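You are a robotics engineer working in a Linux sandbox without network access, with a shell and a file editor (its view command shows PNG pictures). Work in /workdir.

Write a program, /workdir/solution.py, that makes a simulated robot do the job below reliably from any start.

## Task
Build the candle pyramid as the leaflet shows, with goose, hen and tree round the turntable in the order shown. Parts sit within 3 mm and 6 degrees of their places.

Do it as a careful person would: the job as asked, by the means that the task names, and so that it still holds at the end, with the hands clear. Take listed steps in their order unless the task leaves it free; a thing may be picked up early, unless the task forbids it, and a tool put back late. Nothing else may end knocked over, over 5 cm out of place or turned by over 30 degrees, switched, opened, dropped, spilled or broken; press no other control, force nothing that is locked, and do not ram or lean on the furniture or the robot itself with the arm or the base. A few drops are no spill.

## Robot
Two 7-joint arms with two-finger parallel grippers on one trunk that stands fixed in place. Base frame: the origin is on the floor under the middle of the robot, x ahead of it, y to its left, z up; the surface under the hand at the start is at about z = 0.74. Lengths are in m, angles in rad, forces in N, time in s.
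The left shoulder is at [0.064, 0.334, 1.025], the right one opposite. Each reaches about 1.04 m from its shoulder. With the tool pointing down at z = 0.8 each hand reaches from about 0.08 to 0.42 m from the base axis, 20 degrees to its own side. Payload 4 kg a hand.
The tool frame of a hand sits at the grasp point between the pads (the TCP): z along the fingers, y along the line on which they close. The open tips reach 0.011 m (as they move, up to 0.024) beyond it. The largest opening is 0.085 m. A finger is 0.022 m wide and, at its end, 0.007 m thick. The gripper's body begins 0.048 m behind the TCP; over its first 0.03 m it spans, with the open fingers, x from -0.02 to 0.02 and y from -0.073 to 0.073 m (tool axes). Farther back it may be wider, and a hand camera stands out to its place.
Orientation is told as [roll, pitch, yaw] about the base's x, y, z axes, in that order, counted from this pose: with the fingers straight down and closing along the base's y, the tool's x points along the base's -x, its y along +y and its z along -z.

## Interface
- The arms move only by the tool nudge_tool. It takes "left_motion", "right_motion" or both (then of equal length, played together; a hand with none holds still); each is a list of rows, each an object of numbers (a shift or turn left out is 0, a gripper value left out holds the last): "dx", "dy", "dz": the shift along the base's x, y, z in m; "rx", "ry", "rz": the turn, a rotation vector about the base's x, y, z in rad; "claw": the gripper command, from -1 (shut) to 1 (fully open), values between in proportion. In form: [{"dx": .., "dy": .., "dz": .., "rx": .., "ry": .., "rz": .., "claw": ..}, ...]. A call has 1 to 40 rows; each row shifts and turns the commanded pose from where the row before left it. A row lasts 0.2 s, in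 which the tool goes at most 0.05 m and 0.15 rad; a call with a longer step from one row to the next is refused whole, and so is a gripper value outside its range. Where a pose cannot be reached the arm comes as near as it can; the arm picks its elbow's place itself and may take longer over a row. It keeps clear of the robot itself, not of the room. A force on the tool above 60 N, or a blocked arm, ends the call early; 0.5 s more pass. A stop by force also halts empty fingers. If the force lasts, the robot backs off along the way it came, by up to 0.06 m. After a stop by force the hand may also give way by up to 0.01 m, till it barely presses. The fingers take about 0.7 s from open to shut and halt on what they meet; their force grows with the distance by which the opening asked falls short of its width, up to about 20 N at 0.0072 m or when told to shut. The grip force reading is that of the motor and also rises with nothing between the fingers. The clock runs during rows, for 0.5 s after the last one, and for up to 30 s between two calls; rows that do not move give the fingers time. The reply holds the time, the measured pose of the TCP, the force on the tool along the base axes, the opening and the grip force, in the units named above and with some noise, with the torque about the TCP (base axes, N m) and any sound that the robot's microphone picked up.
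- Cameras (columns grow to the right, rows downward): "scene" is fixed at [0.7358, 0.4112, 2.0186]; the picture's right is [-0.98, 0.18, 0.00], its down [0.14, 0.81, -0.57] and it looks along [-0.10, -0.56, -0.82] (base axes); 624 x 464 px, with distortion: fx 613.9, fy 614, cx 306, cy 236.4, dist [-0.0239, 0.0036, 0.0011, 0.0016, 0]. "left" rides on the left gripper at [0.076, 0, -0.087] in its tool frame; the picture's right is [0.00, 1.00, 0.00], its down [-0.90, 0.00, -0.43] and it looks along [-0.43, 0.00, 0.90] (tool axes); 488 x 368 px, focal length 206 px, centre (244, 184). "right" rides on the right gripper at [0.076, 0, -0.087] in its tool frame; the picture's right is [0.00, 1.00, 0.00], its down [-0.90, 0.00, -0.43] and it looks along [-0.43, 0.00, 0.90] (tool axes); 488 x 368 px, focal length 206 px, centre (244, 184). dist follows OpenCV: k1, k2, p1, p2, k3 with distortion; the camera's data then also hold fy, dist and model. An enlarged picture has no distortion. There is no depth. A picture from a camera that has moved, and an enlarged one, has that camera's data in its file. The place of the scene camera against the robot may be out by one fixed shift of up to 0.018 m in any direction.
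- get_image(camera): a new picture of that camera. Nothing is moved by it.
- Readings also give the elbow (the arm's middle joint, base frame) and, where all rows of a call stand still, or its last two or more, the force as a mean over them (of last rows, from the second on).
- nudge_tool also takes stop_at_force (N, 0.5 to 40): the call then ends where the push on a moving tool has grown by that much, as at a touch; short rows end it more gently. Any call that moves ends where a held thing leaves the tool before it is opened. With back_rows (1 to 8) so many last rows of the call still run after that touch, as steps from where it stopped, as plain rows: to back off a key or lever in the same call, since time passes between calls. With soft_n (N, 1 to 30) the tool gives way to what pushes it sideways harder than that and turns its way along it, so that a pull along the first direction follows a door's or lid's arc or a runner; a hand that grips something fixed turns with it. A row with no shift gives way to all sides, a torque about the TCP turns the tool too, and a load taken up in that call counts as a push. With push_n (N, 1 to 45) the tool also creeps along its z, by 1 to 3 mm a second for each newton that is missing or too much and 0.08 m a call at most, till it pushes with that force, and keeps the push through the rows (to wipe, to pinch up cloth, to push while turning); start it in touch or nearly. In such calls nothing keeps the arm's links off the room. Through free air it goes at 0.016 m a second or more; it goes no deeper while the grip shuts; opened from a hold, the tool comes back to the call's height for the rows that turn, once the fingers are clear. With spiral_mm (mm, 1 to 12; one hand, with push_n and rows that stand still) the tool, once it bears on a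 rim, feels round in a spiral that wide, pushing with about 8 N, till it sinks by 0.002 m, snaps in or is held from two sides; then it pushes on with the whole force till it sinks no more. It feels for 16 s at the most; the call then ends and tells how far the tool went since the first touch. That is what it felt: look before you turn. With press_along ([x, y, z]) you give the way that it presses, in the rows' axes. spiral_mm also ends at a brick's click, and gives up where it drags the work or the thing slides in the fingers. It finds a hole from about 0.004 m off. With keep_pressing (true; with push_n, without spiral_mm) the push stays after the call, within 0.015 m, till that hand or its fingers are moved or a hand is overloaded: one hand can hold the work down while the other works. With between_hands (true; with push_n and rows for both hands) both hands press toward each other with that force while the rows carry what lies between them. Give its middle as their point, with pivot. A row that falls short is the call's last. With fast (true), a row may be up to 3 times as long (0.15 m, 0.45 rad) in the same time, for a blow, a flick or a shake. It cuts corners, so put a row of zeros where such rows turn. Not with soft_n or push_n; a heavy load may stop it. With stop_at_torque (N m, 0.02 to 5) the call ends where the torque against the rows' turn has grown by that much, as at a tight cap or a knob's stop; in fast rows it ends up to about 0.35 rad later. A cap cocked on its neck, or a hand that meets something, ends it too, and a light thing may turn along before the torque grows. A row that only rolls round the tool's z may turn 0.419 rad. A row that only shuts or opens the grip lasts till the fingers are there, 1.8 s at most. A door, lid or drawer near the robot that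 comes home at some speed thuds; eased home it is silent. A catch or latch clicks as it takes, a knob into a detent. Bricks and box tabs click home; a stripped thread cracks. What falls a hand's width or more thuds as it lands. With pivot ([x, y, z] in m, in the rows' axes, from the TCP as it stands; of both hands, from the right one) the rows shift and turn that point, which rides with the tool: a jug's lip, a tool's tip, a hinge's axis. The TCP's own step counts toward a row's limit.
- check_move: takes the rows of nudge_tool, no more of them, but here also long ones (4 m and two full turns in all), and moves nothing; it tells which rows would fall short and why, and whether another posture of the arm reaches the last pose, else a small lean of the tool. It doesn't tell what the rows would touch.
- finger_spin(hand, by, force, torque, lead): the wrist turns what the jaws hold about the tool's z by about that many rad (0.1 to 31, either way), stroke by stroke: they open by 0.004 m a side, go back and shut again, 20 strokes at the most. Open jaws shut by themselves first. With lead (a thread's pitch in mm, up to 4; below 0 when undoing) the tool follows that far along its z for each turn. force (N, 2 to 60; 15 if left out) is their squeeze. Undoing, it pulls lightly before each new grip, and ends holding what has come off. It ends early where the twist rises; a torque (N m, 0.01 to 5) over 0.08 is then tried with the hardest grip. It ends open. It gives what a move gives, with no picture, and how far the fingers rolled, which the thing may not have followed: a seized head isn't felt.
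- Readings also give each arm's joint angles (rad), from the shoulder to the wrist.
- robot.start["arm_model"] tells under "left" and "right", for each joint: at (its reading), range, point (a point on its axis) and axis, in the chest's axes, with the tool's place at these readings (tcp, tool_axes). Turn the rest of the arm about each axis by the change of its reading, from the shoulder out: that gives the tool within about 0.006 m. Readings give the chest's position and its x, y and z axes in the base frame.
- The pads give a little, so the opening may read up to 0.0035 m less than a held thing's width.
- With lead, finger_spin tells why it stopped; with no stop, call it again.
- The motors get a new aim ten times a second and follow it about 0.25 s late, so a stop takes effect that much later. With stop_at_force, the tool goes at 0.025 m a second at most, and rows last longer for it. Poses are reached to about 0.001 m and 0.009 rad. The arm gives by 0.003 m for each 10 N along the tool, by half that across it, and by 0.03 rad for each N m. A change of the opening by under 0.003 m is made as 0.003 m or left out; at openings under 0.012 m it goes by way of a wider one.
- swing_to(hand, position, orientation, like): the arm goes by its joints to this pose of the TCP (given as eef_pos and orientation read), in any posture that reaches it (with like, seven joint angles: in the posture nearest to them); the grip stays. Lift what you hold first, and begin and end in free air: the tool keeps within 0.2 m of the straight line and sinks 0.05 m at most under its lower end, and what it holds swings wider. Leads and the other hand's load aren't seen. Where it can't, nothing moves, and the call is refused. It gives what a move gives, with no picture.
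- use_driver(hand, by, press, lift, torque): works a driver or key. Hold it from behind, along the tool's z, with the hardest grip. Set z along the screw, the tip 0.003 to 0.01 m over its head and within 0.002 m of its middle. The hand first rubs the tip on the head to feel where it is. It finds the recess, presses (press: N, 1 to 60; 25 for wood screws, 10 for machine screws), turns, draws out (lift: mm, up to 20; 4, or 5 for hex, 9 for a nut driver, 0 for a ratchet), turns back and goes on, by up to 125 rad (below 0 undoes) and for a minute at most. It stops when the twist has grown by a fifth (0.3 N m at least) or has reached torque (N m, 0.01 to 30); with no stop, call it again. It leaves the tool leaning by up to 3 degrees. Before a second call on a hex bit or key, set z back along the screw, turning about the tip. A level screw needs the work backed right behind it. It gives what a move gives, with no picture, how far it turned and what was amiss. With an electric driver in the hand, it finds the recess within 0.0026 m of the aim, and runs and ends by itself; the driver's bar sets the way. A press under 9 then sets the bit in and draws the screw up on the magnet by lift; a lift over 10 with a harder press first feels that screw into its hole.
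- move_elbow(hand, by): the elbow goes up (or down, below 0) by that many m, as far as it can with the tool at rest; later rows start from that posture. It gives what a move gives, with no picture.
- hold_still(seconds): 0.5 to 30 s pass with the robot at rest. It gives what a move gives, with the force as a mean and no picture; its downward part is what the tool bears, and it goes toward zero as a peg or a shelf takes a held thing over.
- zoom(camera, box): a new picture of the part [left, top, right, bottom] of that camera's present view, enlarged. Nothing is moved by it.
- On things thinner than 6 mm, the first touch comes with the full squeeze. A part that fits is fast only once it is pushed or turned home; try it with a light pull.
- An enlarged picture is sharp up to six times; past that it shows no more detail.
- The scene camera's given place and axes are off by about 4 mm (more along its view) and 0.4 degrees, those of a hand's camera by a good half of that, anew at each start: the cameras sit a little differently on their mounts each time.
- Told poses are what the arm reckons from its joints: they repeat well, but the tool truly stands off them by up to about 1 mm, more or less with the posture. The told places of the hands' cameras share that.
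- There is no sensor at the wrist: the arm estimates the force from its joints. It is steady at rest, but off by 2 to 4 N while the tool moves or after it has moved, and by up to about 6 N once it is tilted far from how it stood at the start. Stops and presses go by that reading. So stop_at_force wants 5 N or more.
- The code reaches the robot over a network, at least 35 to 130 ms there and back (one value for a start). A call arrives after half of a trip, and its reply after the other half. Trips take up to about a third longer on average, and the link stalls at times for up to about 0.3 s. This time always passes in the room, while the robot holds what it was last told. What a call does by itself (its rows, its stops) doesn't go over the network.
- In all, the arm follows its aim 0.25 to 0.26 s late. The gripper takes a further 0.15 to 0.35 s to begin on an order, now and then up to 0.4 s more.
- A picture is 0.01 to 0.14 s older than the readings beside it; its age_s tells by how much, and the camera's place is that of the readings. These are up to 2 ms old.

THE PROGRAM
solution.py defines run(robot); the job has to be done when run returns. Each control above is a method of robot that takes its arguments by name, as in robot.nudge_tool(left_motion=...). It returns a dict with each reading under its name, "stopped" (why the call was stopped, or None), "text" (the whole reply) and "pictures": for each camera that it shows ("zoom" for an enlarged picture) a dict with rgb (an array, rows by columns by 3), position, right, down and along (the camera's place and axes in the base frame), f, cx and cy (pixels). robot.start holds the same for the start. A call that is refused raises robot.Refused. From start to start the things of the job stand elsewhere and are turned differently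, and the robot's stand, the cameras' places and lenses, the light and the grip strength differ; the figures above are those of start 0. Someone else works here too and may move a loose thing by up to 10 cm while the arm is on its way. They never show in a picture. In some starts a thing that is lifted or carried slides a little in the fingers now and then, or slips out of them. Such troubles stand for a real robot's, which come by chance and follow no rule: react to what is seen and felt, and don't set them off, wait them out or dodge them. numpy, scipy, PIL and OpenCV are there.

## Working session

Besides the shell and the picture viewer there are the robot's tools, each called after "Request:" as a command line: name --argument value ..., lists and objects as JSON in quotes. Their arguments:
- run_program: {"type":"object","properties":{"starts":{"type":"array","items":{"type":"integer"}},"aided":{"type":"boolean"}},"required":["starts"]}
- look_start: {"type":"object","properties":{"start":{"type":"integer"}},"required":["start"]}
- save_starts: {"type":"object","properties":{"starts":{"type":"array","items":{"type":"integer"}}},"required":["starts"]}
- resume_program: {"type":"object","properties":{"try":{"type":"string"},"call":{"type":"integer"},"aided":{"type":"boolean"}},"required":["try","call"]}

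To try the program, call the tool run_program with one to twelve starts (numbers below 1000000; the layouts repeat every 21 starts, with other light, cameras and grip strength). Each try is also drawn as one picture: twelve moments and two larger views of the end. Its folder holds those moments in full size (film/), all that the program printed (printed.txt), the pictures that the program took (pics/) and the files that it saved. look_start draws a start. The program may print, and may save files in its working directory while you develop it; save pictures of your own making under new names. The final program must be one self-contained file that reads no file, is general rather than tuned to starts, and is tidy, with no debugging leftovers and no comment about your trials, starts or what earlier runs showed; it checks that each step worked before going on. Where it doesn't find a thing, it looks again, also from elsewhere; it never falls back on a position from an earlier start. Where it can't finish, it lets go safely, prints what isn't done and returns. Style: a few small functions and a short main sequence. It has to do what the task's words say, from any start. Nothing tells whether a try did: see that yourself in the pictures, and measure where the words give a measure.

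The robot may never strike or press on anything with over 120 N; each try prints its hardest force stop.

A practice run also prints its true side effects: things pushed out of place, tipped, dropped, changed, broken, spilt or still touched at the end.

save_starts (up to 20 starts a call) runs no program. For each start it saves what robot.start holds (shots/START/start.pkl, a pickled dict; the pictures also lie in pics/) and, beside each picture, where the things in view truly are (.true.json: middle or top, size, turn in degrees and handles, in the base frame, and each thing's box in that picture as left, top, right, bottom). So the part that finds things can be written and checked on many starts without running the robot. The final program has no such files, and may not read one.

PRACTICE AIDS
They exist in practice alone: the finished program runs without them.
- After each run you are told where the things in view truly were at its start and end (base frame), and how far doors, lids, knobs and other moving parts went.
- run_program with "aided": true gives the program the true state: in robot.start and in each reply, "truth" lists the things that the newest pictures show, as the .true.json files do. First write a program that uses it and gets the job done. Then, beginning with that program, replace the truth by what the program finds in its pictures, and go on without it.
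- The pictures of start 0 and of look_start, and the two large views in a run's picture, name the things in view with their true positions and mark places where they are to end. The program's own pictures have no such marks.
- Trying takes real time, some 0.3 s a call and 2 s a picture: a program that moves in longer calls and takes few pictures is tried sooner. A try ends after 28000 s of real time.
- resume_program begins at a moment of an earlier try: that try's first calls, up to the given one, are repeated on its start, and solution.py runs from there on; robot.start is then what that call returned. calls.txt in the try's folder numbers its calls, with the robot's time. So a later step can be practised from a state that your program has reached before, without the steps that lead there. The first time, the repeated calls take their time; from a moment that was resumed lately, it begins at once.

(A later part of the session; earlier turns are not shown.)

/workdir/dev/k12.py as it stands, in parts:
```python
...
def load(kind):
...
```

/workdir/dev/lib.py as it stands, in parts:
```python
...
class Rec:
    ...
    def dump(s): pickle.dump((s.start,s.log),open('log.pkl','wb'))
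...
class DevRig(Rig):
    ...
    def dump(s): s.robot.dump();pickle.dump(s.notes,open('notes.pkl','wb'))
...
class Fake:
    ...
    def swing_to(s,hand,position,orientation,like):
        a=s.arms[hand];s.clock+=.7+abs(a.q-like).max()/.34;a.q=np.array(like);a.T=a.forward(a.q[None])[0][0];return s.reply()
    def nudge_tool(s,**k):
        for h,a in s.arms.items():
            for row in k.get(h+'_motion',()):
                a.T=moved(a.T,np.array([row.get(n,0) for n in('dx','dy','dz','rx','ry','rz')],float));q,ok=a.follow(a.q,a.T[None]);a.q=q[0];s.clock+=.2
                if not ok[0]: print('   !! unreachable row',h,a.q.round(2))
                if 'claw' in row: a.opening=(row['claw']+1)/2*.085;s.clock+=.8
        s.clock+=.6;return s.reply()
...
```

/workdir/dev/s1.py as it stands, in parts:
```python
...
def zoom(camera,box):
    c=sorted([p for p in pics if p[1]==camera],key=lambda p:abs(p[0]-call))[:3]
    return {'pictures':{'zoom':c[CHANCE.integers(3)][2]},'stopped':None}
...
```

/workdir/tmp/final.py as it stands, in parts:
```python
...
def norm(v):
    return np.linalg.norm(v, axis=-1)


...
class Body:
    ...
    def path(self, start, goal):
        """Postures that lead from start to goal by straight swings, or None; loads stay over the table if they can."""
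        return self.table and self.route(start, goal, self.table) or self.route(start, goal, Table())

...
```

View /workdir/tmp/v.png

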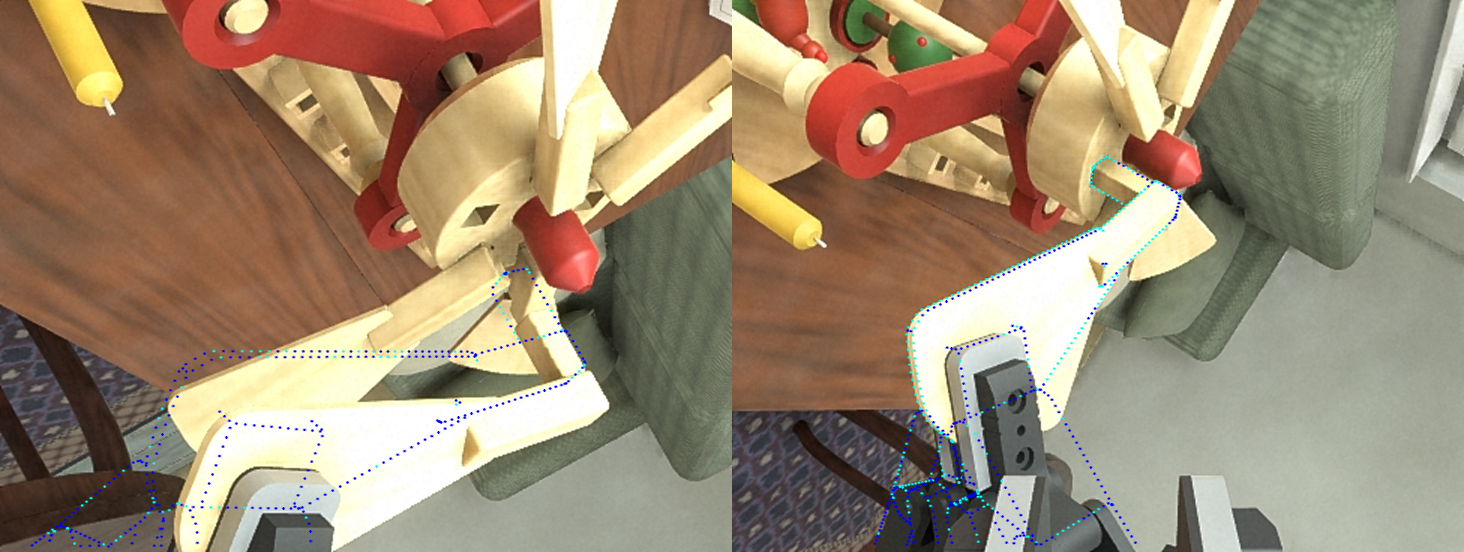

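```bash
cd /workdir && export OPENBLAS_NUM_THREADS=1 && cat > dev/k21.py <<'E'
import pickle,glob,numpy as np,sys
tot=0
for d in sorted(glob.glob('/workdir/runs/0[12][0-9]_start*')):
    if int(d.split('/')[-1][:3])<int(sys.argv[1]): continue
    try: st,log=pickle.load(open(d+'/log.pkl','rb'))
    except: continue
    prev=None;keys=set()
    for i,(name,k,r,tag,dt) in enumerate(log):
        if name=='zoom': keys|=set(r)
        if 'left_eef_pos' not in r: continue
        if prev is not None:
            for s in('left','right'):
                moving=(name=='swing_to' and k['hand']==s) or (name=='nudge_tool' and s+'_motion' in k)
                dlt=np.array(r[s+'_eef_pos'])-prev[2][s+'_eef_pos']
                if not moving and np.linalg.norm(dlt)>.0012:
                    print(d[-11:],i+1,name,k.get('camera') or k.get('hand'),s,(dlt*1e3).round(1),'after',prev[0],prev[1].get('hand'),round(r['clock']-prev[2]['clock'],2),np.round(r[s+'_joint angles'],2),prev[2].get('stopped'))
        prev=(name,k,r);tot+=1
print(tot,keys)
E
python3 dev/k21.py 19 | cut -c1-200 | tail -50
```

```text
019_start31 257 swing_to right left [-0.8  1.   0.5] after swing_to right 1.8 [-1.35  0.13  0.06  1.69 -0.01  1.32 -1.2 ] None
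019_start53 353 swing_to left right [ 0.1  0.4 -1.2] after swing_to right 5.1 [-0.43  0.92 -0.01  1.5   1.72 -1.54 -0.65] None
019_start56 476 swing_to left right [-2.7  1.7  0.1] after nudge_tool None 3.2 [ 1.3   1.11  0.01  1.78 -0.08 -1.03  1.01] None
019_start56 477 nudge_tool None right [ 2.6 -1.8  0.1] after swing_to left 0.7 [ 1.3   1.11  0.01  1.78 -0.08 -1.04  1.01] stopped (left hand): the held thing left the tool; the commanded pose is now 
019_start56 479 swing_to right left [ 0.6 -0.7 -0.9] after swing_to left 4.2 [-1.01  0.31  1.14  1.81  2.38 -1.6  -2.4 ] None
019_start56 514 swing_to left right [ 1.4 -0.4  0. ] after swing_to right 3.2 [ 0.98  0.96 -0.02  0.85 -0.97  0.67 -1.33] None
019_start56 580 swing_to left right [ 1.7 -0.6 -0.9] after swing_to right 4.4 [ 0.81  1.09  0.41  0.88  1.42 -1.37 -2.27] None
020_start29 540 nudge_tool None right [-0.5  1.2 -0.2] after nudge_tool None 1.1 [-0.33  0.72 -1.23  1.75  1.68  0.42  1.99] None
021_start33 409 swing_to right left [-0.1  1.3  0.1] after swing_to right 2.9 [-0.4   1.33 -0.4   0.74 -0.76  1.49  0.52] None
021_start38 7 swing_to left right [ 0.7  1.1 -0.2] after swing_to right 7.4 [-0.6   0.31 -1.28  1.46  0.3   1.58  2.47] None
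021_start40 798 swing_to right left [ 0.2 -1.5  1.3] after swing_to left 4.5 [-0.51  1.    0.44  0.79 -0.87  1.03  0.47] None
022_start21 20 swing_to left right [1.  0.6 0.4] after swing_to right 6.0 [ 0.72  0.11  0.02  1.49 -0.    1.54 -2.26] None
022_start21 987 swing_to left right [ 0.1 -1.2 -0.2] after swing_to left 2.8 [-0.55  0.78  0.03  1.26  2.16 -1.58 -1.56] None
022_start30 94 swing_to right left [-0.8  1.3 -0.6] after swing_to left 1.8 [ 1.    1.02 -0.04  1.69 -0.26 -0.78 -1.34] None
022_start30 95 swing_to right left [ 1.  -0.4  1. ] after swing_to right 2.6 [ 1.    1.02 -0.04  1.69 -0.26 -0.78 -1.34] None
022_start30 564 nudge_tool None left [0.8 0.9 0.4] after nudge_tool None 2.6 [ 1.16  1.02 -0.    1.43  1.98  0.6   0.74] None
022_start39 971 swing_to left right [ 0.   0.4 -1.2] after swing_to right 5.3 [ 0.33  0.11 -0.02  1.49  0.    1.54  1.22] None
024_start24 48 swing_to right left [ 1.1 -0.5 -0.1] after swing_to left 3.2 [ 0.66  0.11 -0.04  1.49  0.    1.54 -1.74] None
024_start24 588 swing_to left right [-0.4  0.8 -0.9] after swing_to right 3.9 [-0.41  0.57 -0.    1.78  1.83 -1.42 -1.8 ] None
024_start25 644 nudge_tool None left [-0.9 -0.7 -0.6] after nudge_tool None 1.2 [-0.24  1.18 -0.88  1.87 -1.99  1.   -2.64] None
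025_start36 259 swing_to right left [ 0.5  1.3 -0.4] after swing_to left 1.3 [ 0.61  0.78 -0.02  1.58  1.1   0.89  1.06] None
025_start36 419 swing_to right left [-0.7  0.9  0.7] after swing_to left 7.6 [ 0.04  0.92  0.44  0.86 -1.07  1.53 -1.39] None
8601 {'5.91 times; it has an f, cx and cy of its own', '2.29 times; it has an f, cx and cy of its own', '4.04 times; it has an f, cx and cy of its own', '1.66 times; it has an f, cx and cy of its own'
```

```bash
cd /workdir && cat > solution.py <<'E'
import numpy as np, pickle
def show(tag, r):
    print(tag, round(r['clock'],2), r.get('stopped'))
    for s in ('left','right'):
        print('  ',s,np.round(r[s+'_eef_pos'],4),np.round(r[s+'_orientation'],3),np.round(r[s+'_joint angles'],3),np.round(r[s+'_force'],0))
def run(robot):
    log=[robot.start]
    show('start',robot.start);print(robot.start['text'][:300])
    for i in range(3):
        r=robot.hold_still(seconds=0.5);show('hold',r);log.append(r)
    pickle.dump(log,open('diag.pkl','wb'))
E
```

```text
(no output)
```

Request:
resume_program --try "026_start112" --call 619

```text
start 112: the program ran to its end; ended at 882 s after 3 calls; force stops 0; side effects: pyr vane is still touched; picture: runs/027_start112/film.png
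truly, at the start (base frame, m): pyramid base middle [0.416, 0.642, 0.764], turned -40.0 degrees; turned column middle [0.155, 0.792, 0.82], turned -45.0 degrees; pyramid candle middle [0.113, 0.75, 0.791], turned -45.0 degrees; turned column middle [0.194, 0.753, 0.82], turned -45.0 degrees; pyramid candle middle [0.152, 0.711, 0.791], turned -45.0 degrees; turned column middle [0.233, 0.714, 0.82], turned -45.0 degrees; pyramid candle middle [0.191, 0.672, 0.791], turned -45.0 degrees; pyramid turntable middle [-0.039, 0.818, 0.821], turned -40.0 degrees; wooden goose middle [0.498, 0.421, 0.765], turned 43.0 degrees; wooden hen middle [0.529, 0.226, 0.759], turned -173.0 degrees; wooden apple tree middle [0.514, 0.314, 0.765], turned 84.0 degrees; pyramid yoke middle [0.331, 0.937, 0.751], turned -50.0 degrees; vane hub middle [0.604, 0.268, 0.767], turned 127.0 degrees; pyramid vane middle [0.254, 0.531, 0.751], turned -82.0 degrees; pyramid vane middle [0.585, 0.492, 0.772], turned 52.0 degrees; pyramid vane middle [0.629, 0.458, 0.772], turned 52.0 degrees
truly, at the end (base frame, m): pyramid base middle [0.416, 0.642, 0.764], turned -40.0 degrees; turned column middle [0.343, 0.655, 0.837], turned 101.0 degrees; pyramid candle middle [0.356, 0.57, 0.809], turned -47.0 degrees; turned column middle [0.442, 0.573, 0.837], turned -97.0 degrees; pyramid candle middle [0.383, 0.731, 0.809], turned -85.0 degrees; turned column middle [0.464, 0.7, 0.837], turned -87.0 degrees; pyramid candle middle [0.509, 0.627, 0.809], turned -95.0 degrees; pyramid turntable middle [0.416, 0.642, 0.853], turned -87.0 degrees; wooden goose middle [0.433, 0.672, 0.818], turned 155.0 degrees; wooden hen middle [0.382, 0.642, 0.812], turned -87.0 degrees; wooden apple tree middle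 [0.434, 0.615, 0.818], turned -56.0 degrees; pyramid yoke middle [0.428, 0.657, 0.895], turned -40.0 degrees; vane hub middle [0.416, 0.643, 0.946], turned -176.0 degrees; pyramid vane middle [0.343, 0.638, 0.988], turned -175.0 degrees; pyramid vane middle [0.456, 0.583, 0.944], turned -56.0 degrees; pyramid vane middle [0.448, 0.708, 0.944], turned 64.0 degrees
start 878.9 None
   left [0.2695 0.7087 1.0659] [ 0.733 -0.803 -1.49 ] [-1.904  0.696 -0.557  1.395 -0.569  1.611 -0.48 ] [-0. -0.  0.]
   right [0.3026 0.6221 1.0099] [-1.056  0.183  2.906] [ 1.285  1.279 -0.557  0.311 -2.255 -0.567  1.372] [1. 0. 2.]
clock: 878.9
left_eef_pos: [0.2695, 0.7087, 1.0659]
left_orientation: [0.733, -0.803, -1.49]
left_force: [-0.2, -0.2, 0.5]
left_moment: [0.12, -0.28, -0.1]
left_gripper_width: 0.0207
left_finger_force: 0.0
left_joint angles: [-1.904, 0.696, -0.557, 1.395, -0.569, 1.611, -0.48]
left_elbow: [-0.0331, 
hold 880.0 None
   left [0.2695 0.7088 1.0658] [ 0.733 -0.803 -1.49 ] [-1.904  0.696 -0.557  1.395 -0.569  1.611 -0.48 ] [-0. -0.  0.]
   right [0.3022 0.6216 1.0011] [-1.046  0.181  2.908] [ 1.285  1.288 -0.559  0.311 -2.257 -0.571  1.375] [ 1.  0. -1.]
hold 881.1 None
   left [0.2695 0.7088 1.0658] [ 0.733 -0.803 -1.49 ] [-1.904  0.696 -0.557  1.395 -0.569  1.611 -0.48 ] [-0.  0.  0.]
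   right [0.3022 0.6216 1.001 ] [-1.046  0.181  2.908] [ 1.285  1.288 -0.559  0.311 -2.257 -0.571  1.375] [ 1. -0. -1.]
hold 882.2 None
   left [0.2695 0.7088 1.0658] [ 0.733 -0.803 -1.49 ] [-1.904  0.696 -0.557  1.395 -0.569  1.611 -0.48 ] [-0. -0.  1.]
   right [0.3022 0.6216 1.001 ] [-1.046  0.181  2.908] [ 1.285  1.288 -0.559  0.311 -2.257 -0.571  1.375] [ 1.  0. -1.]
```

```bash
cd /workdir && sed -n '/^class Arm/,$p' src/g_arm.py && cat > solution.py <<'E'
import numpy as np, pickle
def show(tag, r, s='right'):
    print(tag, round(r['clock'],2), r.get('stopped'),np.round(r[s+'_eef_pos'],4),np.round(r[s+'_joint angles'],3),np.round(r[s+'_force'],0))
def trace(robot,n=6):
    print('   cam z',[round(robot.zoom(camera='right',box=[200,150,280,210])['pictures']['zoom']['position'][2],4) for _ in range(n)])
def run(robot):
    show('start',robot.start);trace(robot,8)
    r=robot.hold_still(seconds=0.5);show('hold',r)
    p,o,q=np.array(r['right_eef_pos']),r['right_orientation'],r['right_joint angles']
    for dz in (0.04,0.02,0.05):
        r=robot.swing_to(hand='right',position=(p+[0,0,dz]).tolist(),orientation=list(o),like=list(q));show(f'swing {p[2]+dz:.4f}',r);trace(robot,5)
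        r=robot.hold_still(seconds=0.5);show('hold',r)
    r=robot.nudge_tool(right_motion=[{'dz':-0.01}]*2);show('nudge',r);trace(robot,3)
    r=robot.hold_still(seconds=0.5);show('hold',r)
E
python3 -c "
import pickle,numpy as np
s=pickle.load(open('/workdir/runs/025_start47/log.pkl','rb'))[0];m=s['arm_model']['right']
print([j['range'] for j in m['joints']] if 'joints' in m else m)"
```

```text
class Arm:
    """One arm: its kinematics, its latest readings and what it holds."""

    def __init__(self, start, side):
        model, chest = start["arm_model"][side], np.array(start["chest position"])
        self.side, self.limits = side, np.array(model["range"])
        self.points, self.axes = np.array(model["point"]) + chest, unit(model["axis"])
        self.home = pose(model["tcp"] + chest, axes=Rotation.from_matrix(np.transpose(model["tool_axes"])).as_matrix())
        for j, angle in enumerate(model["at"]):
            back = pose(self.points[j], -angle * self.axes[j]) @ pose(-self.points[j])
            self.points[j:], self.axes[j:] = apply(back, self.points[j:]), self.axes[j:] @ back[:3, :3].T
            self.home = back @ self.home
        self.shoulder = np.r_[self.points[0, :2], self.points[1, 2]]
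        self.lengths = np.diff(np.r_[self.points[[1, 3, 5], 2], self.home[2, 3]])
        self.camera = Camera(side, 3 * MM, 0.3 * DEG)
        self.held, self.grip, self.width = None, np.eye(4), 0.0
        self.read(start)
        self.aim = self.T

    def read(self, reply):
        get = lambda name: np.array(reply[f"{self.side}_{name}"])
        self.T = pose(get("eef_pos"), axes=Rotation.from_euler("xyz", get("orientation")).as_matrix() @ TOOL_DOWN)
        self.q, self.opening = get("joint angles"), float(get("gripper_width"))
        if self.held:
            self.held.T = self.T @ self.grip

    def forward(self, q):
        """Tool poses, and the joints' places and axes, for a stack of postures."""
        R, shift, places, axes = np.eye(3), np.zeros((len(q), 3)), [], []
        for point, axis, angle in zip(self.points, self.axes, q.T[:, :, None, None]):
            places.append(R @ point + shift)
            K = np.cross(np.eye(3), axis)
            R = R @ (np.eye(3) + np.sin(angle) * K + (1 - np.cos(angle)) * K @ K)
            axes.append(R @ axis)
            shift = places[-1] - R @ point
        return pose(shift, axes=R) @ self.home, np.stack(places, 1), np.stack(axes, 1)

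    def follow(self, q, T):
        """The postures next to q that put the tool at T, and whether they do within the joints' ranges."""
        q = np.broadcast_to(q, np.broadcast_shapes(q.shape, T.shape[:-2] + (7,))).reshape(-1, 7)
        for _ in range(7):
            tool, places, axes = self.forward(q)
            error = gap(tool, T)
            J = np.concatenate([np.cross(axes, tool[:, None, :3, 3] - places), axes], 2)
            step = (J @ np.linalg.solve(J.transpose(0, 2, 1) @ J + 1e-5 * np.eye(6), error[..., None]))[..., 0]
            q = q + step / np.maximum(1, norm(step) / 0.4)[:, None]
        return q, (norm(error) < 5e-4) & (self.slack(q) > 0.06)

    def sweep(self, q, tools):
        """The postures that lead from q through these tool poses, or None."""
        way = [q]
        for T in tools:
            (q,), (ok,) = self.follow(q, T[None])
            if not ok or q[3] < 0.25 or abs(q - way[-1]).max() > 0.7:
                return None
            way.append(q)
        return way

    def slack(self, q):
        return np.minimum(q - self.limits[:, 0], self.limits[:, 1] - q).min(-1)

    def postures(self, T):
        """Rough postures for a stack of tool poses, with what each costs (infinite: out of reach)."""
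        upper, lower, hand = self.lengths
        reach = T[:, None, :3, 3] - hand * T[:, None, :3, 2] - self.shoulder
        bend = (norm(reach) ** 2 - upper ** 2 - lower ** 2) / (2 * upper * lower)
        elbow = np.arccos(np.clip(bend, -1, 1))
        lift = np.arctan2(lower * np.sin(elbow), upper + lower * bend)[..., None]
        swivel, out = np.linspace(-1.2, 1.2, 7), unit(reach)
        aside = unit(np.cross(Z, out))
        up = np.cos(swivel)[:, None] * np.cross(out, aside) + np.sin(swivel)[:, None] * aside
        z, y = np.cos(lift) * out + np.sin(lift) * up, np.cross(up, out)
        arm = np.stack([np.cross(y, z), y, z], -1)
        fore = arm @ pose(turn=elbow[..., None] * Y)[..., :3, :3]
        wrist = np.swapaxes(fore, -1, -2) @ T[:, None, :3, :3] @ self.home[:3, :3].T
        elbow = np.broadcast_to(elbow[..., None], z.shape[:2] + (1,))
        q = np.hstack([np.concatenate([zyz(arm, 1), elbow, zyz(wrist, k)], -1) for k in (1, -1)])
        q *= np.sign(self.axes.sum(1))
        cost = (0.25 * np.tile(swivel, 2) ** 2 + 6 * np.maximum(0.4 - self.slack(q), 0)
                + 2 * np.maximum(0.35 - abs(q[..., 5]), 0) + 1.5 * np.maximum(0.6 - q[..., 3], 0))
        return q, np.where((self.slack(q) > 0.12) & (q[..., 3] > 0.25), cost, np.inf)

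    def balls(self, q):
        """Middles and radii of balls that enclose the links and the wrist, for a stack of postures."""
        tool, places, _ = self.forward(q)
        runs = [(1, 3, 8), (3, 5, 7), (5, 6, 3)]
        middles = [places[:, a, None] + np.linspace(0.2 * (a == 1), 1, n, endpoint=False)[:, None]
                   * (places[:, b] - places[:, a])[:, None] for a, b, n in runs]
        radii = np.r_[np.repeat([0.065, 0.058, 0.055], [8, 7, 3]), WRIST_BALLS[:, 3]]
        return np.concatenate(middles + [apply(tool, WRIST_BALLS[:, :3])], 1), radii, tool

    def mount_room(self, middles, radii):
        """The least room between each set of balls and the robot's mast or the posts that the arms stand on."""
        offsets = np.concatenate([middles[:, 11:] - self.shoulder, middles - self.shoulder * [1, -1, 1]], 1)
        posts = norm(np.maximum(offsets, [-9, -9, 0])) - np.r_[radii[11:], radii] - POST_RADIUS
        return np.minimum(posts.min(1), (norm(middles[..., :2] - MAST) - radii - MAST_RADIUS).min(1))

    def hand(self, opening=None):
        return hand_shape(whole_mm(self.opening if opening is None else opening))

    def cloud(self, q=None):
        """Points on the skin of the arm and its load."""
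        middles, radii, tool = self.balls((self.q if q is None else q)[None])
        balls = middles[0][:, None] + radii[:, None, None] * BALL
        load = [apply(tool[0] @ self.grip, self.held.shape.skin[:, :3])] if self.held else []
        return np.vstack([balls.reshape(-1, 3), apply(tool[0], self.hand().skin[:, :3])] + load)


def body_of(arms, q=None):
    """The hands' shapes, and balls for the rest of the arms, as they stand now (or would in posture q)."""
    middles, radii, tools = zip(*[arm.balls((arm.q if q is None else q)[None]) for arm in arms])
    return [(arm.hand(), T[0]) for arm, T in zip(arms, tools)], np.hstack(middles)[0], 0.92 * np.hstack(radii)


def zyz(R, way):
    return np.stack([np.arctan2(way * R[..., 1, 2], way * R[..., 0, 2]), way * np.arccos(np.clip(R[..., 2, 2], -1, 1)),
                     np.arctan2(way * R[..., 2, 1], -way * R[..., 2, 0])], -1)
{'at': [-0.14224, 0.24382, 0.56217, 1.43885, -0.13038, 1.49627, -2.44102], 'range': [[-3.05433, 3.05433], [-2.19911, 2.19911], [-3.05433, 3.05433], [0.03491, 2.53073], [-3.05433, 3.05433], [-2.04204, 2.04204], [-3.05433, 3.05433]], 'point': [[0.06, -0.33, -0.1284], [0.0592, -0.3353, 0.0], [0.1086, -0.3488, 0.2042], [0.1629, -0.3512, 0.4075], [0.3259, -0.4803, 0.3911], [0.4067, -0.5483, 0.3831], [0.4069, -0.548, 0.2157]], 'axis': [[0.0, 0.0, 1.0], [0.1417, 0.9899, 0.0], [-0.2391, 0.0342, -0.9704], [0.6319, 0.7643, -0.1287], [-0.7623, 0.6429, 0.0748], [0.6448, 0.7644, 0.001], [-0.0004, -0.0009, 1.0]], 'slides': [False, False, False, False, False, False, False], 'tcp': [0.407, -0.5478, 0.0736], 'tool_axes': [[-1.0, 0.0001, -0.0004], [0.0001, 1.0, 0.0009], [0.0004, 0.0009, -1.0]]}
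```

Request:
resume_program --try "026_start112" --call 619

```text
start 112: the program ran to its end; ended at 892 s after 35 calls; force stops 0; side effects: pyr vane is still touched; picture: runs/028_start112/film.png
truly, at the start (base frame, m): pyramid base middle [0.416, 0.642, 0.764], turned -40.0 degrees; turned column middle [0.155, 0.792, 0.82], turned -45.0 degrees; pyramid candle middle [0.113, 0.75, 0.791], turned -45.0 degrees; turned column middle [0.194, 0.753, 0.82], turned -45.0 degrees; pyramid candle middle [0.152, 0.711, 0.791], turned -45.0 degrees; turned column middle [0.233, 0.714, 0.82], turned -45.0 degrees; pyramid candle middle [0.191, 0.672, 0.791], turned -45.0 degrees; pyramid turntable middle [-0.039, 0.818, 0.821], turned -40.0 degrees; wooden goose middle [0.498, 0.421, 0.765], turned 43.0 degrees; wooden hen middle [0.529, 0.226, 0.759], turned -173.0 degrees; wooden apple tree middle [0.514, 0.314, 0.765], turned 84.0 degrees; pyramid yoke middle [0.331, 0.937, 0.751], turned -50.0 degrees; vane hub middle [0.604, 0.268, 0.767], turned 127.0 degrees; pyramid vane middle [0.254, 0.531, 0.751], turned -82.0 degrees; pyramid vane middle [0.585, 0.492, 0.772], turned 52.0 degrees; pyramid vane middle [0.629, 0.458, 0.772], turned 52.0 degrees
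truly, at the end (base frame, m): pyramid base middle [0.416, 0.642, 0.764], turned -40.0 degrees; turned column middle [0.343, 0.655, 0.837], turned 101.0 degrees; pyramid candle middle [0.356, 0.57, 0.809], turned -47.0 degrees; turned column middle [0.442, 0.573, 0.837], turned -97.0 degrees; pyramid candle middle [0.383, 0.731, 0.809], turned -85.0 degrees; turned column middle [0.464, 0.7, 0.837], turned -87.0 degrees; pyramid candle middle [0.509, 0.627, 0.809], turned -95.0 degrees; pyramid turntable middle [0.416, 0.642, 0.853], turned -87.0 degrees; wooden goose middle [0.433, 0.672, 0.818], turned 155.0 degrees; wooden hen middle [0.382, 0.642, 0.812], turned -87.0 degrees; wooden apple tree middle [0.434, 0.615, 0.818], turned -56.0 degrees; pyramid yoke middle [0.428, 0.657, 0.895], turned -40.0 degrees; vane hub middle [0.416, 0.643, 0.946], turned -176.0 degrees; pyramid vane middle [0.343, 0.637, 1.018], turned -175.0 degrees; pyramid vane middle [0.456, 0.583, 0.944], turned -56.0 degrees; pyramid vane middle [0.448, 0.708, 0.944], turned 64.0 degrees
start 878.9 None [0.3026 0.6221 1.0099] [ 1.285  1.279 -0.557  0.311 -2.255 -0.567  1.372] [1. 0. 2.]
   cam z [np.float64(1.0675), np.float64(1.0631), np.float64(1.0568), np.float64(1.056), np.float64(1.0584), np.float64(1.0594), np.float64(1.0581), np.float64(1.0577)]
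hold 880.7 None [0.3021 0.6215 1.0011] [ 1.285  1.288 -0.559  0.311 -2.257 -0.571  1.375] [ 1.  0. -1.]
swing 1.0411 882.0 None [0.3021 0.6219 1.0403] [ 1.333  1.318 -0.642  0.094 -2.302 -0.71   1.543] [-0.  0. -0.]
   cam z [np.float64(1.0968), np.float64(1.0968), np.float64(1.0968), np.float64(1.0968), np.float64(1.097)]
hold 883.5 None [0.302  0.6217 1.0409] [ 1.333  1.316 -0.641  0.094 -2.302 -0.71   1.541] [-0.  0. -0.]
swing 1.0211 884.5 None [0.302  0.6216 1.0209] [ 1.299  1.292 -0.606  0.236 -2.262 -0.63   1.438] [ 0. -0. -1.]
   cam z [np.float64(1.0777), np.float64(1.0778), np.float64(1.0778), np.float64(1.0775), np.float64(1.0774)]
hold 886.1 None [0.302  0.6216 1.0209] [ 1.299  1.292 -0.606  0.236 -2.262 -0.628  1.438] [ 1.  0. -0.]
swing 1.0511 887.4 None [0.302  0.6209 1.0504] [ 1.347  1.323 -0.668  0.04  -2.3   -0.742  1.58 ] [ 1. -0.  0.]
   cam z [np.float64(1.1065), np.float64(1.1066), np.float64(1.1066), np.float64(1.1067), np.float64(1.1068)]
hold 889.0 None [0.302  0.6209 1.0507] [ 1.347  1.323 -0.668  0.042 -2.3   -0.742  1.58 ] [ 1. -0.  0.]
nudge 890.0 None [0.3024 0.6209 1.0329] [ 1.302  1.286 -0.628  0.215 -2.255 -0.648  1.457] [ 1.  1. -1.]
   cam z [np.float64(1.0889), np.float64(1.0877), np.float64(1.0869)]
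hold 891.3 None [0.3018 0.6209 1.031 ] [ 1.302  1.288 -0.628  0.213 -2.257 -0.649  1.457] [-1.  1. -0.]
```

```bash
cd /workdir && export OPENBLAS_NUM_THREADS=1 && cat > dev/k22.py <<'E'
import pickle,glob,numpy as np,sys
rows=[];ref={}
for d in sorted(glob.glob('/workdir/runs/0[12][0-9]_start*')):
    if int(d.split('/')[-1][:3])<int(sys.argv[1]): continue
    try: st,log=pickle.load(open(d+'/log.pkl','rb'))
    except: continue
    last=st;lastref=None
    for i,(name,k,r,tag,dt) in enumerate(log):
        if name=='swing_to':
            if 'left_eef_pos' not in r:
                lastref=str(r)[:150];ref[lastref[:110]]=ref.get(lastref[:110],0)+1;continue
            s=k['hand'];e=np.array(r[s+'_eef_pos'])-k['position'];q=np.array(r[s+'_joint angles']);q0=np.array(last[s+'_joint angles'])
            rows.append((np.linalg.norm(e),q[3],f"{d[-11:]} {i+1} {s} e {(e*1e3).round(1)} dt {r['clock']-last['clock']:.1f} q0 {q0.round(2)} q {q.round(2)} dlike {abs(q-k['like']).max():.2f} ref {bool(lastref)} {r.get('stopped')}"))
            lastref=None
        if 'left_eef_pos' in r: last=r
E_=np.array([r[0] for r in rows]);Q=np.array([r[1] for r in rows])
print(len(rows),np.percentile(E_*1e3,[50,90,99,99.9]).round(1),'q4<.35',(Q<.35).sum(),'q4<.25',(Q<.25).sum())
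for r in sorted(rows)[::-1][:14]: print(r[2])
for k,v in sorted(ref.items(),key=lambda kv:-kv[1])[:8]: print(v,k)
E
python3 dev/k22.py 15 | cut -c1-230; sed -n '/^class Body/,$p' src/h_path.py
```

```text
6504 [0.6 1.  1.6 6.6] q4<.35 19 q4<.25 9
015_start44 525 right e [ -73.5 -393.4 -195.4] dt 2.0 q0 [-0.35  0.66  0.07  1.87 -1.05  0.56  1.9 ] q [-0.27  0.66  0.1   1.79 -0.97  0.6   1.76] dlike 1.01 ref False stopped (right hand): the held thing left the tool; the comman
019_start56 476 left e [ 216.1 -204.3 -101.4] dt 3.2 q0 [ 0.5   0.82  0.62  1.5   2.34 -0.85 -2.08] q [ 0.29  0.59  0.82  1.56  2.45 -1.01 -2.2 ] dlike 0.36 ref False stopped (left hand): the held thing left the tool; the commande
022_start39 577 left e [ 172.8  101.5 -188.6] dt 1.8 q0 [-0.04  1.27  0.09  0.71  2.34 -0.56  1.  ] q [-0.04  1.13  0.04  0.9   2.31 -0.6   1.18] dlike 0.52 ref False stopped (left hand): the held thing left the tool; the commande
021_start30 162 right e [ -30.3  -96.4 -140.1] dt 2.7 q0 [ 0.42  0.68  0.57  2.18  0.26 -0.41 -0.63] q [ 0.42  0.57  0.24  1.69  0.4  -0.01 -0.87] dlike 0.30 ref False stopped (right hand): the held thing left the tool; the comman
025_start47 104 left e [-4.4  1.5 24.5] dt 2.1 q0 [ 0.54  1.34 -0.02  0.59  1.19  0.58  1.69] q [ 0.53  1.14 -0.2   0.36  1.18  0.58  1.95] dlike 0.08 ref False None
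016_start16 637 right e [ -0.8   0.5 -16.8] dt 1.2 q0 [ 1.25  1.18 -0.42  0.41 -1.09 -0.38  0.44] q [ 1.25  1.4  -0.4   0.41 -1.08 -0.37  0.41] dlike 0.04 ref False None
015_start26 93 left e [  0.8  -0.9 -10.1] dt 1.9 q0 [ 0.55  1.34  0.02  0.59  1.14  0.57 -1.43] q [ 0.68  1.08 -0.01  0.61  1.16  0.33 -1.2 ] dlike 0.08 ref False None
015_start26 428 left e [0.3 0.2 3.1] dt 1.4 q0 [ 0.36  1.22  0.03  0.72 -0.87  0.85  1.38] q [ 0.37  1.11  0.08  0.61 -0.79  0.93  1.3 ] dlike 0.02 ref False None
016_start44 741 right e [-1.3 -2.1  1.4] dt 2.2 q0 [-0.14  0.87  0.01  1.12  1.96 -1.53 -2.63] q [-0.58  0.6   0.58  1.45  2.17 -1.58 -2.52] dlike 0.01 ref False None
022_start39 139 left e [0.3 0.2 2.6] dt 2.3 q0 [ 0.48  1.3   0.    0.53 -0.26  0.72  1.11] q [ 0.45  1.12  0.04  0.38 -0.48  0.72  1.26] dlike 0.03 ref False None
022_start30 767 left e [-0.3 -2.3  1. ] dt 3.4 q0 [ 0.45  0.95 -0.    1.27  1.55 -1.04 -1.98] q [ 0.22  1.15  0.23  1.15  1.42 -1.05 -1.84] dlike 0.01 ref False None
019_start56 579 right e [-2.2  0.2  1.1] dt 2.1 q0 [ 0.26  0.64  0.96  1.43  1.89 -1.38 -1.95] q [ 0.81  1.08  0.42  0.88  1.43 -1.37 -2.27] dlike 0.03 ref False None
024_start24 225 right e [ 0.1 -0.6  2.3] dt 3.0 q0 [ 0.6   1.24 -0.02  0.58 -0.64  0.77  1.01] q [ 0.35  0.86  0.22  0.42 -0.34  0.88  1.06] dlike 0.06 ref False None
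/018_start3 597 left e [ 0.1 -2.2 -0.6] dt 2.8 q0 [ 0.67  0.98 -0.01  0.53  0.43  1.07  1.21] q [0.37 0.84 0.2  0.61 0.23 1.3  1.24] dlike 0.01 ref False None
2285 {'refused': 'it found no way there; nothing moved'}
class Body:
    """An arm with a given opening and load, thinned out for checking paths."""

    def __init__(self, arm, space, opening=None, load=None, table=None):
        self.arm, self.space, self.table = arm, space, table
        points = arm.hand(opening).skin[:, :3]
        if load is not None:
            points = np.vstack([points, load])
        self.points = points[np.unique(np.round(points / 0.012), axis=0, return_index=True)[1]]

    def gap(self, q, limit=0.03):
        """The least room between the arm and the space's contents in each posture, counted up to limit."""
        middles, radii, tool = self.arm.balls(q)
        return np.minimum(self.space.clearance(middles, radii, limit),
                          self.space.clearance(apply(tool, self.points), 4 * MM, limit))

    def room(self, q):
        return np.minimum(self.gap(q), self.arm.mount_room(*self.arm.balls(q)[:2]))

    def waypoints(self, ends):
        """Postures drawn back from either end, the same with the other end's wrist, and blends of them."""
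        steps = [[0, 0, 0.04], [0, 0, 0.1], [0, 0, 0.18], [-0.05, 0, 0.04], [-0.1, 0, 0.1], [-0.15, 0, 0.2]]
        nodes = []
        for q, far, T in zip(ends, ends[::-1], self.arm.forward(ends)[0]):
            out = unit((T[:3, 3] - self.arm.shoulder) * [1, 1, 0])
            tools = np.vstack([pose(np.array(steps) @ [out, np.cross(Z, out), Z]) @ T, T @ pose(np.outer((-0.04, -0.1), Z))])
            drawn, ok = self.arm.follow(q, tools)
            drawn = np.vstack([drawn[ok], q - np.outer((0.2, 0.45, 0.8), np.eye(7)[1])])
            nodes += [drawn, np.where(np.arange(7) < 4, drawn, far)]
        nodes = np.vstack(nodes)
        a, b = CHANCE.choice(nodes, (2, 50))
        blends = a + CHANCE.random((50, 1)) * (b - a) + CHANCE.normal(size=a.shape) * CHANCE.uniform(0, 0.4, (50, 1))
        return np.vstack([nodes, blends])

    def path(self, start, goal):
        """Postures that lead from start to goal by straight swings, or None; loads stay over the table if they can."""
        return self.table and self.route(start, goal, self.table) or self.route(start, goal, Table())

    def route(self, start, goal, table):
        ends, inside = np.array([start, goal]), lambda q: table.margin(self.arm.forward(q)[0][:, :3, 3])
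        margins, brink = self.room(ends) - 2 * MM, min(0.11, *inside(ends)) - 0.01

        def free(q):
            need = np.minimum((margins + 0.04 * abs(q[:, None] - ends) @ LEVERS).min(1), TRAVEL_ROOM)
            return ((self.room(q) >= need) & (inside(q) > brink)
                    & (self.arm.slack(q) > min(0.1, *self.arm.slack(ends)) - 0.01))

        def passable(a, b):
            q = np.linspace(a, b, int(abs(b - a) @ LEVERS / 0.025) + 5)
            return all(free(q[k::4]).all() for k in (1, 3, 2, 0))

        if passable(start, goal):
            return [goal]
        nodes, known = ends, {(0, 1): False}
        for _ in range(3):
            fresh = self.waypoints(ends)[0 if nodes is ends else -50:]
            nodes = np.vstack([nodes, fresh[free(fresh)]])
            cost = abs(nodes[:, None] - nodes).max(2) + 0.2 * norm(nodes[:, None] - nodes) + 0.5
            for _ in range(120):
                for (a, b), ok in known.items():
                    cost[a, b] = cost[b, a] = cost[a, b] if ok else np.inf
                total, before = dijkstra(cost, indices=0, return_predecessors=True)
                if np.isinf(total[1]):
                    break
                stops = [1]
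                while stops[0]:
                    stops.insert(0, before[stops[0]])
                for edge in zip(stops, stops[1:]):
                    if not known.setdefault(edge, known.get(edge) or passable(*nodes[list(edge)])):
                        break
                else:
                    return list(nodes[stops[1:]])
        return None
```

```bash
cd /workdir && export OPENBLAS_NUM_THREADS=1 && cat > dev/k23.py <<'E'
import pickle,glob,numpy as np,sys,os
if not os.path.exists('/workdir/tmp/swings.pkl'):
  rows=[]
  for d in sorted(glob.glob('/workdir/runs/0[012][0-9]_start*')):
    if int(d.split('/')[-1][:3])<8: continue
    try: st,log=pickle.load(open(d+'/log.pkl','rb'))
    except: continue
    last=st;clock=0
    for i,(name,k,r,tag,dt) in enumerate(log):
        if name=='swing_to' and 'left_eef_pos' in r and not r.get('stopped'):
            s=k['hand'];rows.append(dict(id=f'{d[-11:]} {i+1} {s}',s=s,p=np.array(k['position']),p0=np.array(last[s+'_eef_pos']),e=np.array(r[s+'_eef_pos'])-k['position'],q=np.array(k['like']),q0=np.array(last[s+'_joint angles']),dt=r['clock']-clock,prev=log[i-1][0],F=r[s+'_force']))
        if 'left_eef_pos' in r: last=r
        clock=r.get('clock',clock)
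  pickle.dump(rows,open('/workdir/tmp/swings.pkl','wb'))
R=pickle.load(open('/workdir/tmp/swings.pkl','rb'));print(len(R))
dq=np.array([r['q']-r['q0'] for r in R]);dt=np.array([r['dt'] for r in R]);m=abs(dq).max(1);dp=np.array([np.linalg.norm(r['p']-r['p0']) for r in R])
ez=np.array([r['e'][2] for r in R])*1e3
for lo,hi in zip([0,.05,.1,.15,.2,.25,.3,.4,.5,.7,1,1.5,2],[.05,.1,.15,.2,.25,.3,.4,.5,.7,1,1.5,2,4]):
    k=(m>=lo)&(m<hi)
    if k.any(): print(lo,hi,k.sum(),np.percentile(dt[k],[0,10,30]).round(2))
reach=np.array([np.hypot(*(r['p'][:2]-[.064,.334 if r['s']=='left' else -.334])) for r in R])
T=np.maximum(.6,m/.4)
print('stretched, by shoulder accel')
k=np.nonzero((reach>.72)&(m<.7))[0]
for i in k[np.argsort(-(abs(dq[k,1])/T[k]**2*reach[k]**2))][:45]: print(R[i]['id'],'reach',reach[i].round(2),'q2',R[i]['q'][1].round(2),'q4',R[i]['q'][3].round(2),'dq2',dq[i,1].round(2),'dq4',dq[i,3].round(2),'max',m[i].round(2),'dp',dp[i].round(2),'dt',dt[i].round(1),'ez',ez[i].round(1))
E
python3 dev/k23.py | cut -c1-150
```

```text
6217Traceback (most recent call last):
  File "/workdir/dev/k23.py", line 16, in <module>
    dq=np.array([r['q']-r['q0'] for r in R]);dt=np.array([r['dt'] for r in R]);m=abs(dq).max(1);dp=np.array([np.linalg.norm(r['p']-r['p0']) for r in R])
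                 ~^^^^^
KeyError: 'q'
```

```bash
cd /workdir && export OPENBLAS_NUM_THREADS=1 && sed -i 's/swings.pkl/swings23.pkl/g' dev/k23.py && python3 dev/k23.py | cut -c1-150
```

```text
7841
0 0.05 123 [0.8 0.8 0.9]
0.05 0.1 391 [0.8 0.9 1. ]
0.1 0.15 211 [0.9 1.1 1.1]
0.15 0.2 277 [1.1 1.2 1.3]
0.2 0.25 239 [1.2 1.3 1.4]
0.25 0.3 245 [1.1 1.5 1.6]
0.3 0.4 540 [1.5 1.7 1.8]
0.4 0.5 706 [1.7 1.9 2.1]
0.5 0.7 1808 [2.  2.3 2.5]
0.7 1 1847 [2.4 2.9 3.2]
1 1.5 1253 [3.2 3.7 4. ]
1.5 2 167 [4.9 5.1 5.5]
2 4 34 [6.1  6.56 7.  ]
stretched, by shoulder accel
016_start16 637 right reach 1.02 q2 1.39 q4 0.41 dq2 0.2 dq4 -0.0 max 0.2 dp 0.2 dt 1.2 ez -16.8
015_start26 93 left reach 0.97 q2 1.07 q4 0.61 dq2 -0.27 dq4 0.02 max 0.27 dp 0.34 dt 1.9 ez -10.1
025_start58 420 right reach 0.96 q2 1.23 q4 0.91 dq2 -0.19 dq4 0.06 max 0.19 dp 0.14 dt 1.7 ez -0.1
025_start47 104 left reach 0.98 q2 1.16 q4 0.4 dq2 -0.18 dq4 -0.19 max 0.19 dp 0.28 dt 2.1 ez 24.5
019_start56 670 right reach 0.93 q2 1.05 q4 0.78 dq2 0.2 dq4 0.0 max 0.2 dp 0.18 dt 1.2 ez 0.0
019_start53 79 right reach 0.9 q2 1.23 q4 1.02 dq2 0.2 dq4 0.0 max 0.2 dp 0.18 dt 1.3 ez 0.4
019_start53 323 left reach 0.9 q2 1.04 q4 0.6 dq2 0.2 dq4 0.0 max 0.2 dp 0.18 dt 1.3 ez 0.6
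025_start36 737 right reach 0.83 q2 1.21 q4 0.22 dq2 -0.25 dq4 0.21 max 0.25 dp 0.15 dt 1.7 ez 0.8
016_start16 869 right reach 0.89 q2 1.08 q4 0.98 dq2 0.2 dq4 0.0 max 0.2 dp 0.16 dt 1.3 ez 0.1
016_start44 404 right reach 0.88 q2 1.07 q4 0.61 dq2 -0.2 dq4 0.0 max 0.2 dp 0.17 dt 4.1 ez -1.2
016_start16 802 right reach 0.89 q2 1.08 q4 0.99 dq2 0.2 dq4 0.0 max 0.2 dp 0.16 dt 1.3 ez -0.4
019_start56 446 right reach 0.85 q2 0.93 q4 1.5 dq2 -0.22 dq4 0.13 max 0.22 dp 0.17 dt 2.4 ez 0.5
016_start16 804 right reach 0.87 q2 0.87 q4 1.0 dq2 -0.2 dq4 0.0 max 0.2 dp 0.16 dt 2.3 ez -1.2
022_start30 847 left reach 0.85 q2 1.14 q4 1.43 dq2 -0.21 dq4 0.11 max 0.21 dp 0.1 dt 2.7 ez -0.2
016_start11 480 left reach 0.84 q2 1.01 q4 0.7 dq2 0.25 dq4 -0.26 max 0.26 dp 0.11 dt 1.4 ez 0.5
017_start35 421 right reach 0.86 q2 0.94 q4 1.36 dq2 -0.2 dq4 -0.01 max 0.22 dp 0.12 dt 3.6 ez 0.5
022_start39 515 right reach 0.83 q2 1.24 q4 0.75 dq2 0.21 dq4 0.02 max 0.21 dp 0.16 dt 2.1 ez -0.3
021_start38 164 left reach 0.81 q2 1.07 q4 1.13 dq2 0.22 dq4 -0.24 max 0.24 dp 0.1 dt 1.5 ez -0.3
022_start39 139 left reach 0.94 q2 1.12 q4 0.4 dq2 -0.17 dq4 -0.13 max 0.25 dp 0.25 dt 2.3 ez 2.6
019_start53 341 right reach 0.85 q2 1.24 q4 0.6 dq2 0.2 dq4 -0.01 max 0.2 dp 0.18 dt 1.3 ez 0.3
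019_start53 665 left reach 0.84 q2 0.96 q4 1.32 dq2 -0.2 dq4 0.0 max 0.2 dp 0.16 dt 3.2 ez -0.8
/014_start4 509 right reach 0.79 q2 1.07 q4 1.25 dq2 0.23 dq4 -0.04 max 0.23 dp 0.2 dt 1.4 ez 0.2
024_start65 219 right reach 0.78 q2 0.88 q4 0.87 dq2 -0.23 dq4 0.14 max 0.23 dp 0.13 dt 4.5 ez -0.2
022_start30 272 left reach 0.83 q2 0.9 q4 0.96 dq2 -0.2 dq4 0.0 max 0.2 dp 0.16 dt 2.3 ez -0.6
018_start15 541 right reach 0.82 q2 0.9 q4 1.25 dq2 -0.2 dq4 0.0 max 0.2 dp 0.16 dt 2.9 ez 0.6
016_start44 694 right reach 0.86 q2 1.08 q4 0.57 dq2 -0.18 dq4 -0.06 max 0.22 dp 0.17 dt 3.1 ez -0.4
/014_start4 43 left reach 0.8 q2 0.86 q4 0.7 dq2 0.27 dq4 -0.19 max 0.27 dp 0.15 dt 1.6 ez -0.3
022_start21 720 left reach 0.79 q2 0.94 q4 1.69 dq2 -0.22 dq4 -0.01 max 0.25 dp 0.15 dt 1.7 ez -0.2
024_start25 266 right reach 0.83 q2 0.95 q4 1.45 dq2 -0.19 dq4 0.03 max 0.24 dp 0.22 dt 4.0 ez -0.9
020_start29 297 right reach 0.85 q2 1.11 q4 0.89 dq2 0.32 dq4 0.24 max 0.32 dp 0.46 dt 1.7 ez -0.7
/014_start4 212 right reach 0.81 q2 0.82 q4 1.44 dq2 -0.2 dq4 0.0 max 0.2 dp 0.16 dt 3.8 ez -0.1
021_start40 212 right reach 0.77 q2 0.94 q4 0.65 dq2 -0.26 dq4 -0.06 max 0.26 dp 0.19 dt 2.8 ez 0.1
021_start33 478 left reach 0.79 q2 1.04 q4 0.67 dq2 -0.21 dq4 0.19 max 0.21 dp 0.1 dt 1.8 ez -0.5
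/014_start2 360 right reach 0.77 q2 0.98 q4 1.19 dq2 0.22 dq4 -0.24 max 0.24 dp 0.14 dt 1.4 ez -0.2
/010_start2 368 right reach 0.92 q2 0.82 q4 0.95 dq2 -0.15 dq4 0.09 max 0.22 dp 0.16 dt 1.3 ez -0.1
017_start35 454 right reach 0.78 q2 1.06 q4 1.53 dq2 0.28 dq4 -0.01 max 0.28 dp 0.18 dt 1.5 ez -0.2
024_start24 546 right reach 0.8 q2 1.07 q4 0.67 dq2 0.2 dq4 0.0 max 0.2 dp 0.15 dt 1.4 ez 0.1
020_start29 195 right reach 0.81 q2 1.13 q4 0.69 dq2 0.2 dq4 -0.0 max 0.2 dp 0.16 dt 1.3 ez -0.6
021_start34 520 left reach 0.81 q2 0.85 q4 1.05 dq2 0.3 dq4 -0.23 max 0.3 dp 0.14 dt 2.3 ez -0.2
017_start37 814 right reach 0.87 q2 0.97 q4 0.64 dq2 0.17 dq4 -0.11 max 0.24 dp 0.12 dt 1.6 ez -0.5
024_start24 314 left reach 0.76 q2 1.0 q4 0.48 dq2 -0.26 dq4 -0.05 max 0.26 dp 0.22 dt 2.8 ez -1.2
020_start29 215 right reach 0.8 q2 0.83 q4 0.85 dq2 -0.2 dq4 0.0 max 0.2 dp 0.16 dt 1.5 ez -0.3
025_start36 408 right reach 0.84 q2 1.08 q4 1.03 dq2 0.32 dq4 -0.19 max 0.32 dp 0.21 dt 1.6 ez 0.1
024_start25 764 left reach 0.81 q2 1.13 q4 1.35 dq2 -0.22 dq4 -0.04 max 0.26 dp 0.25 dt 2.0 ez 0.5
015_start26 625 left reach 0.83 q2 0.92 q4 1.17 dq2 0.31 dq4 0.24 max 0.31 dp 0.37 dt 1.6 ez -0.0
```

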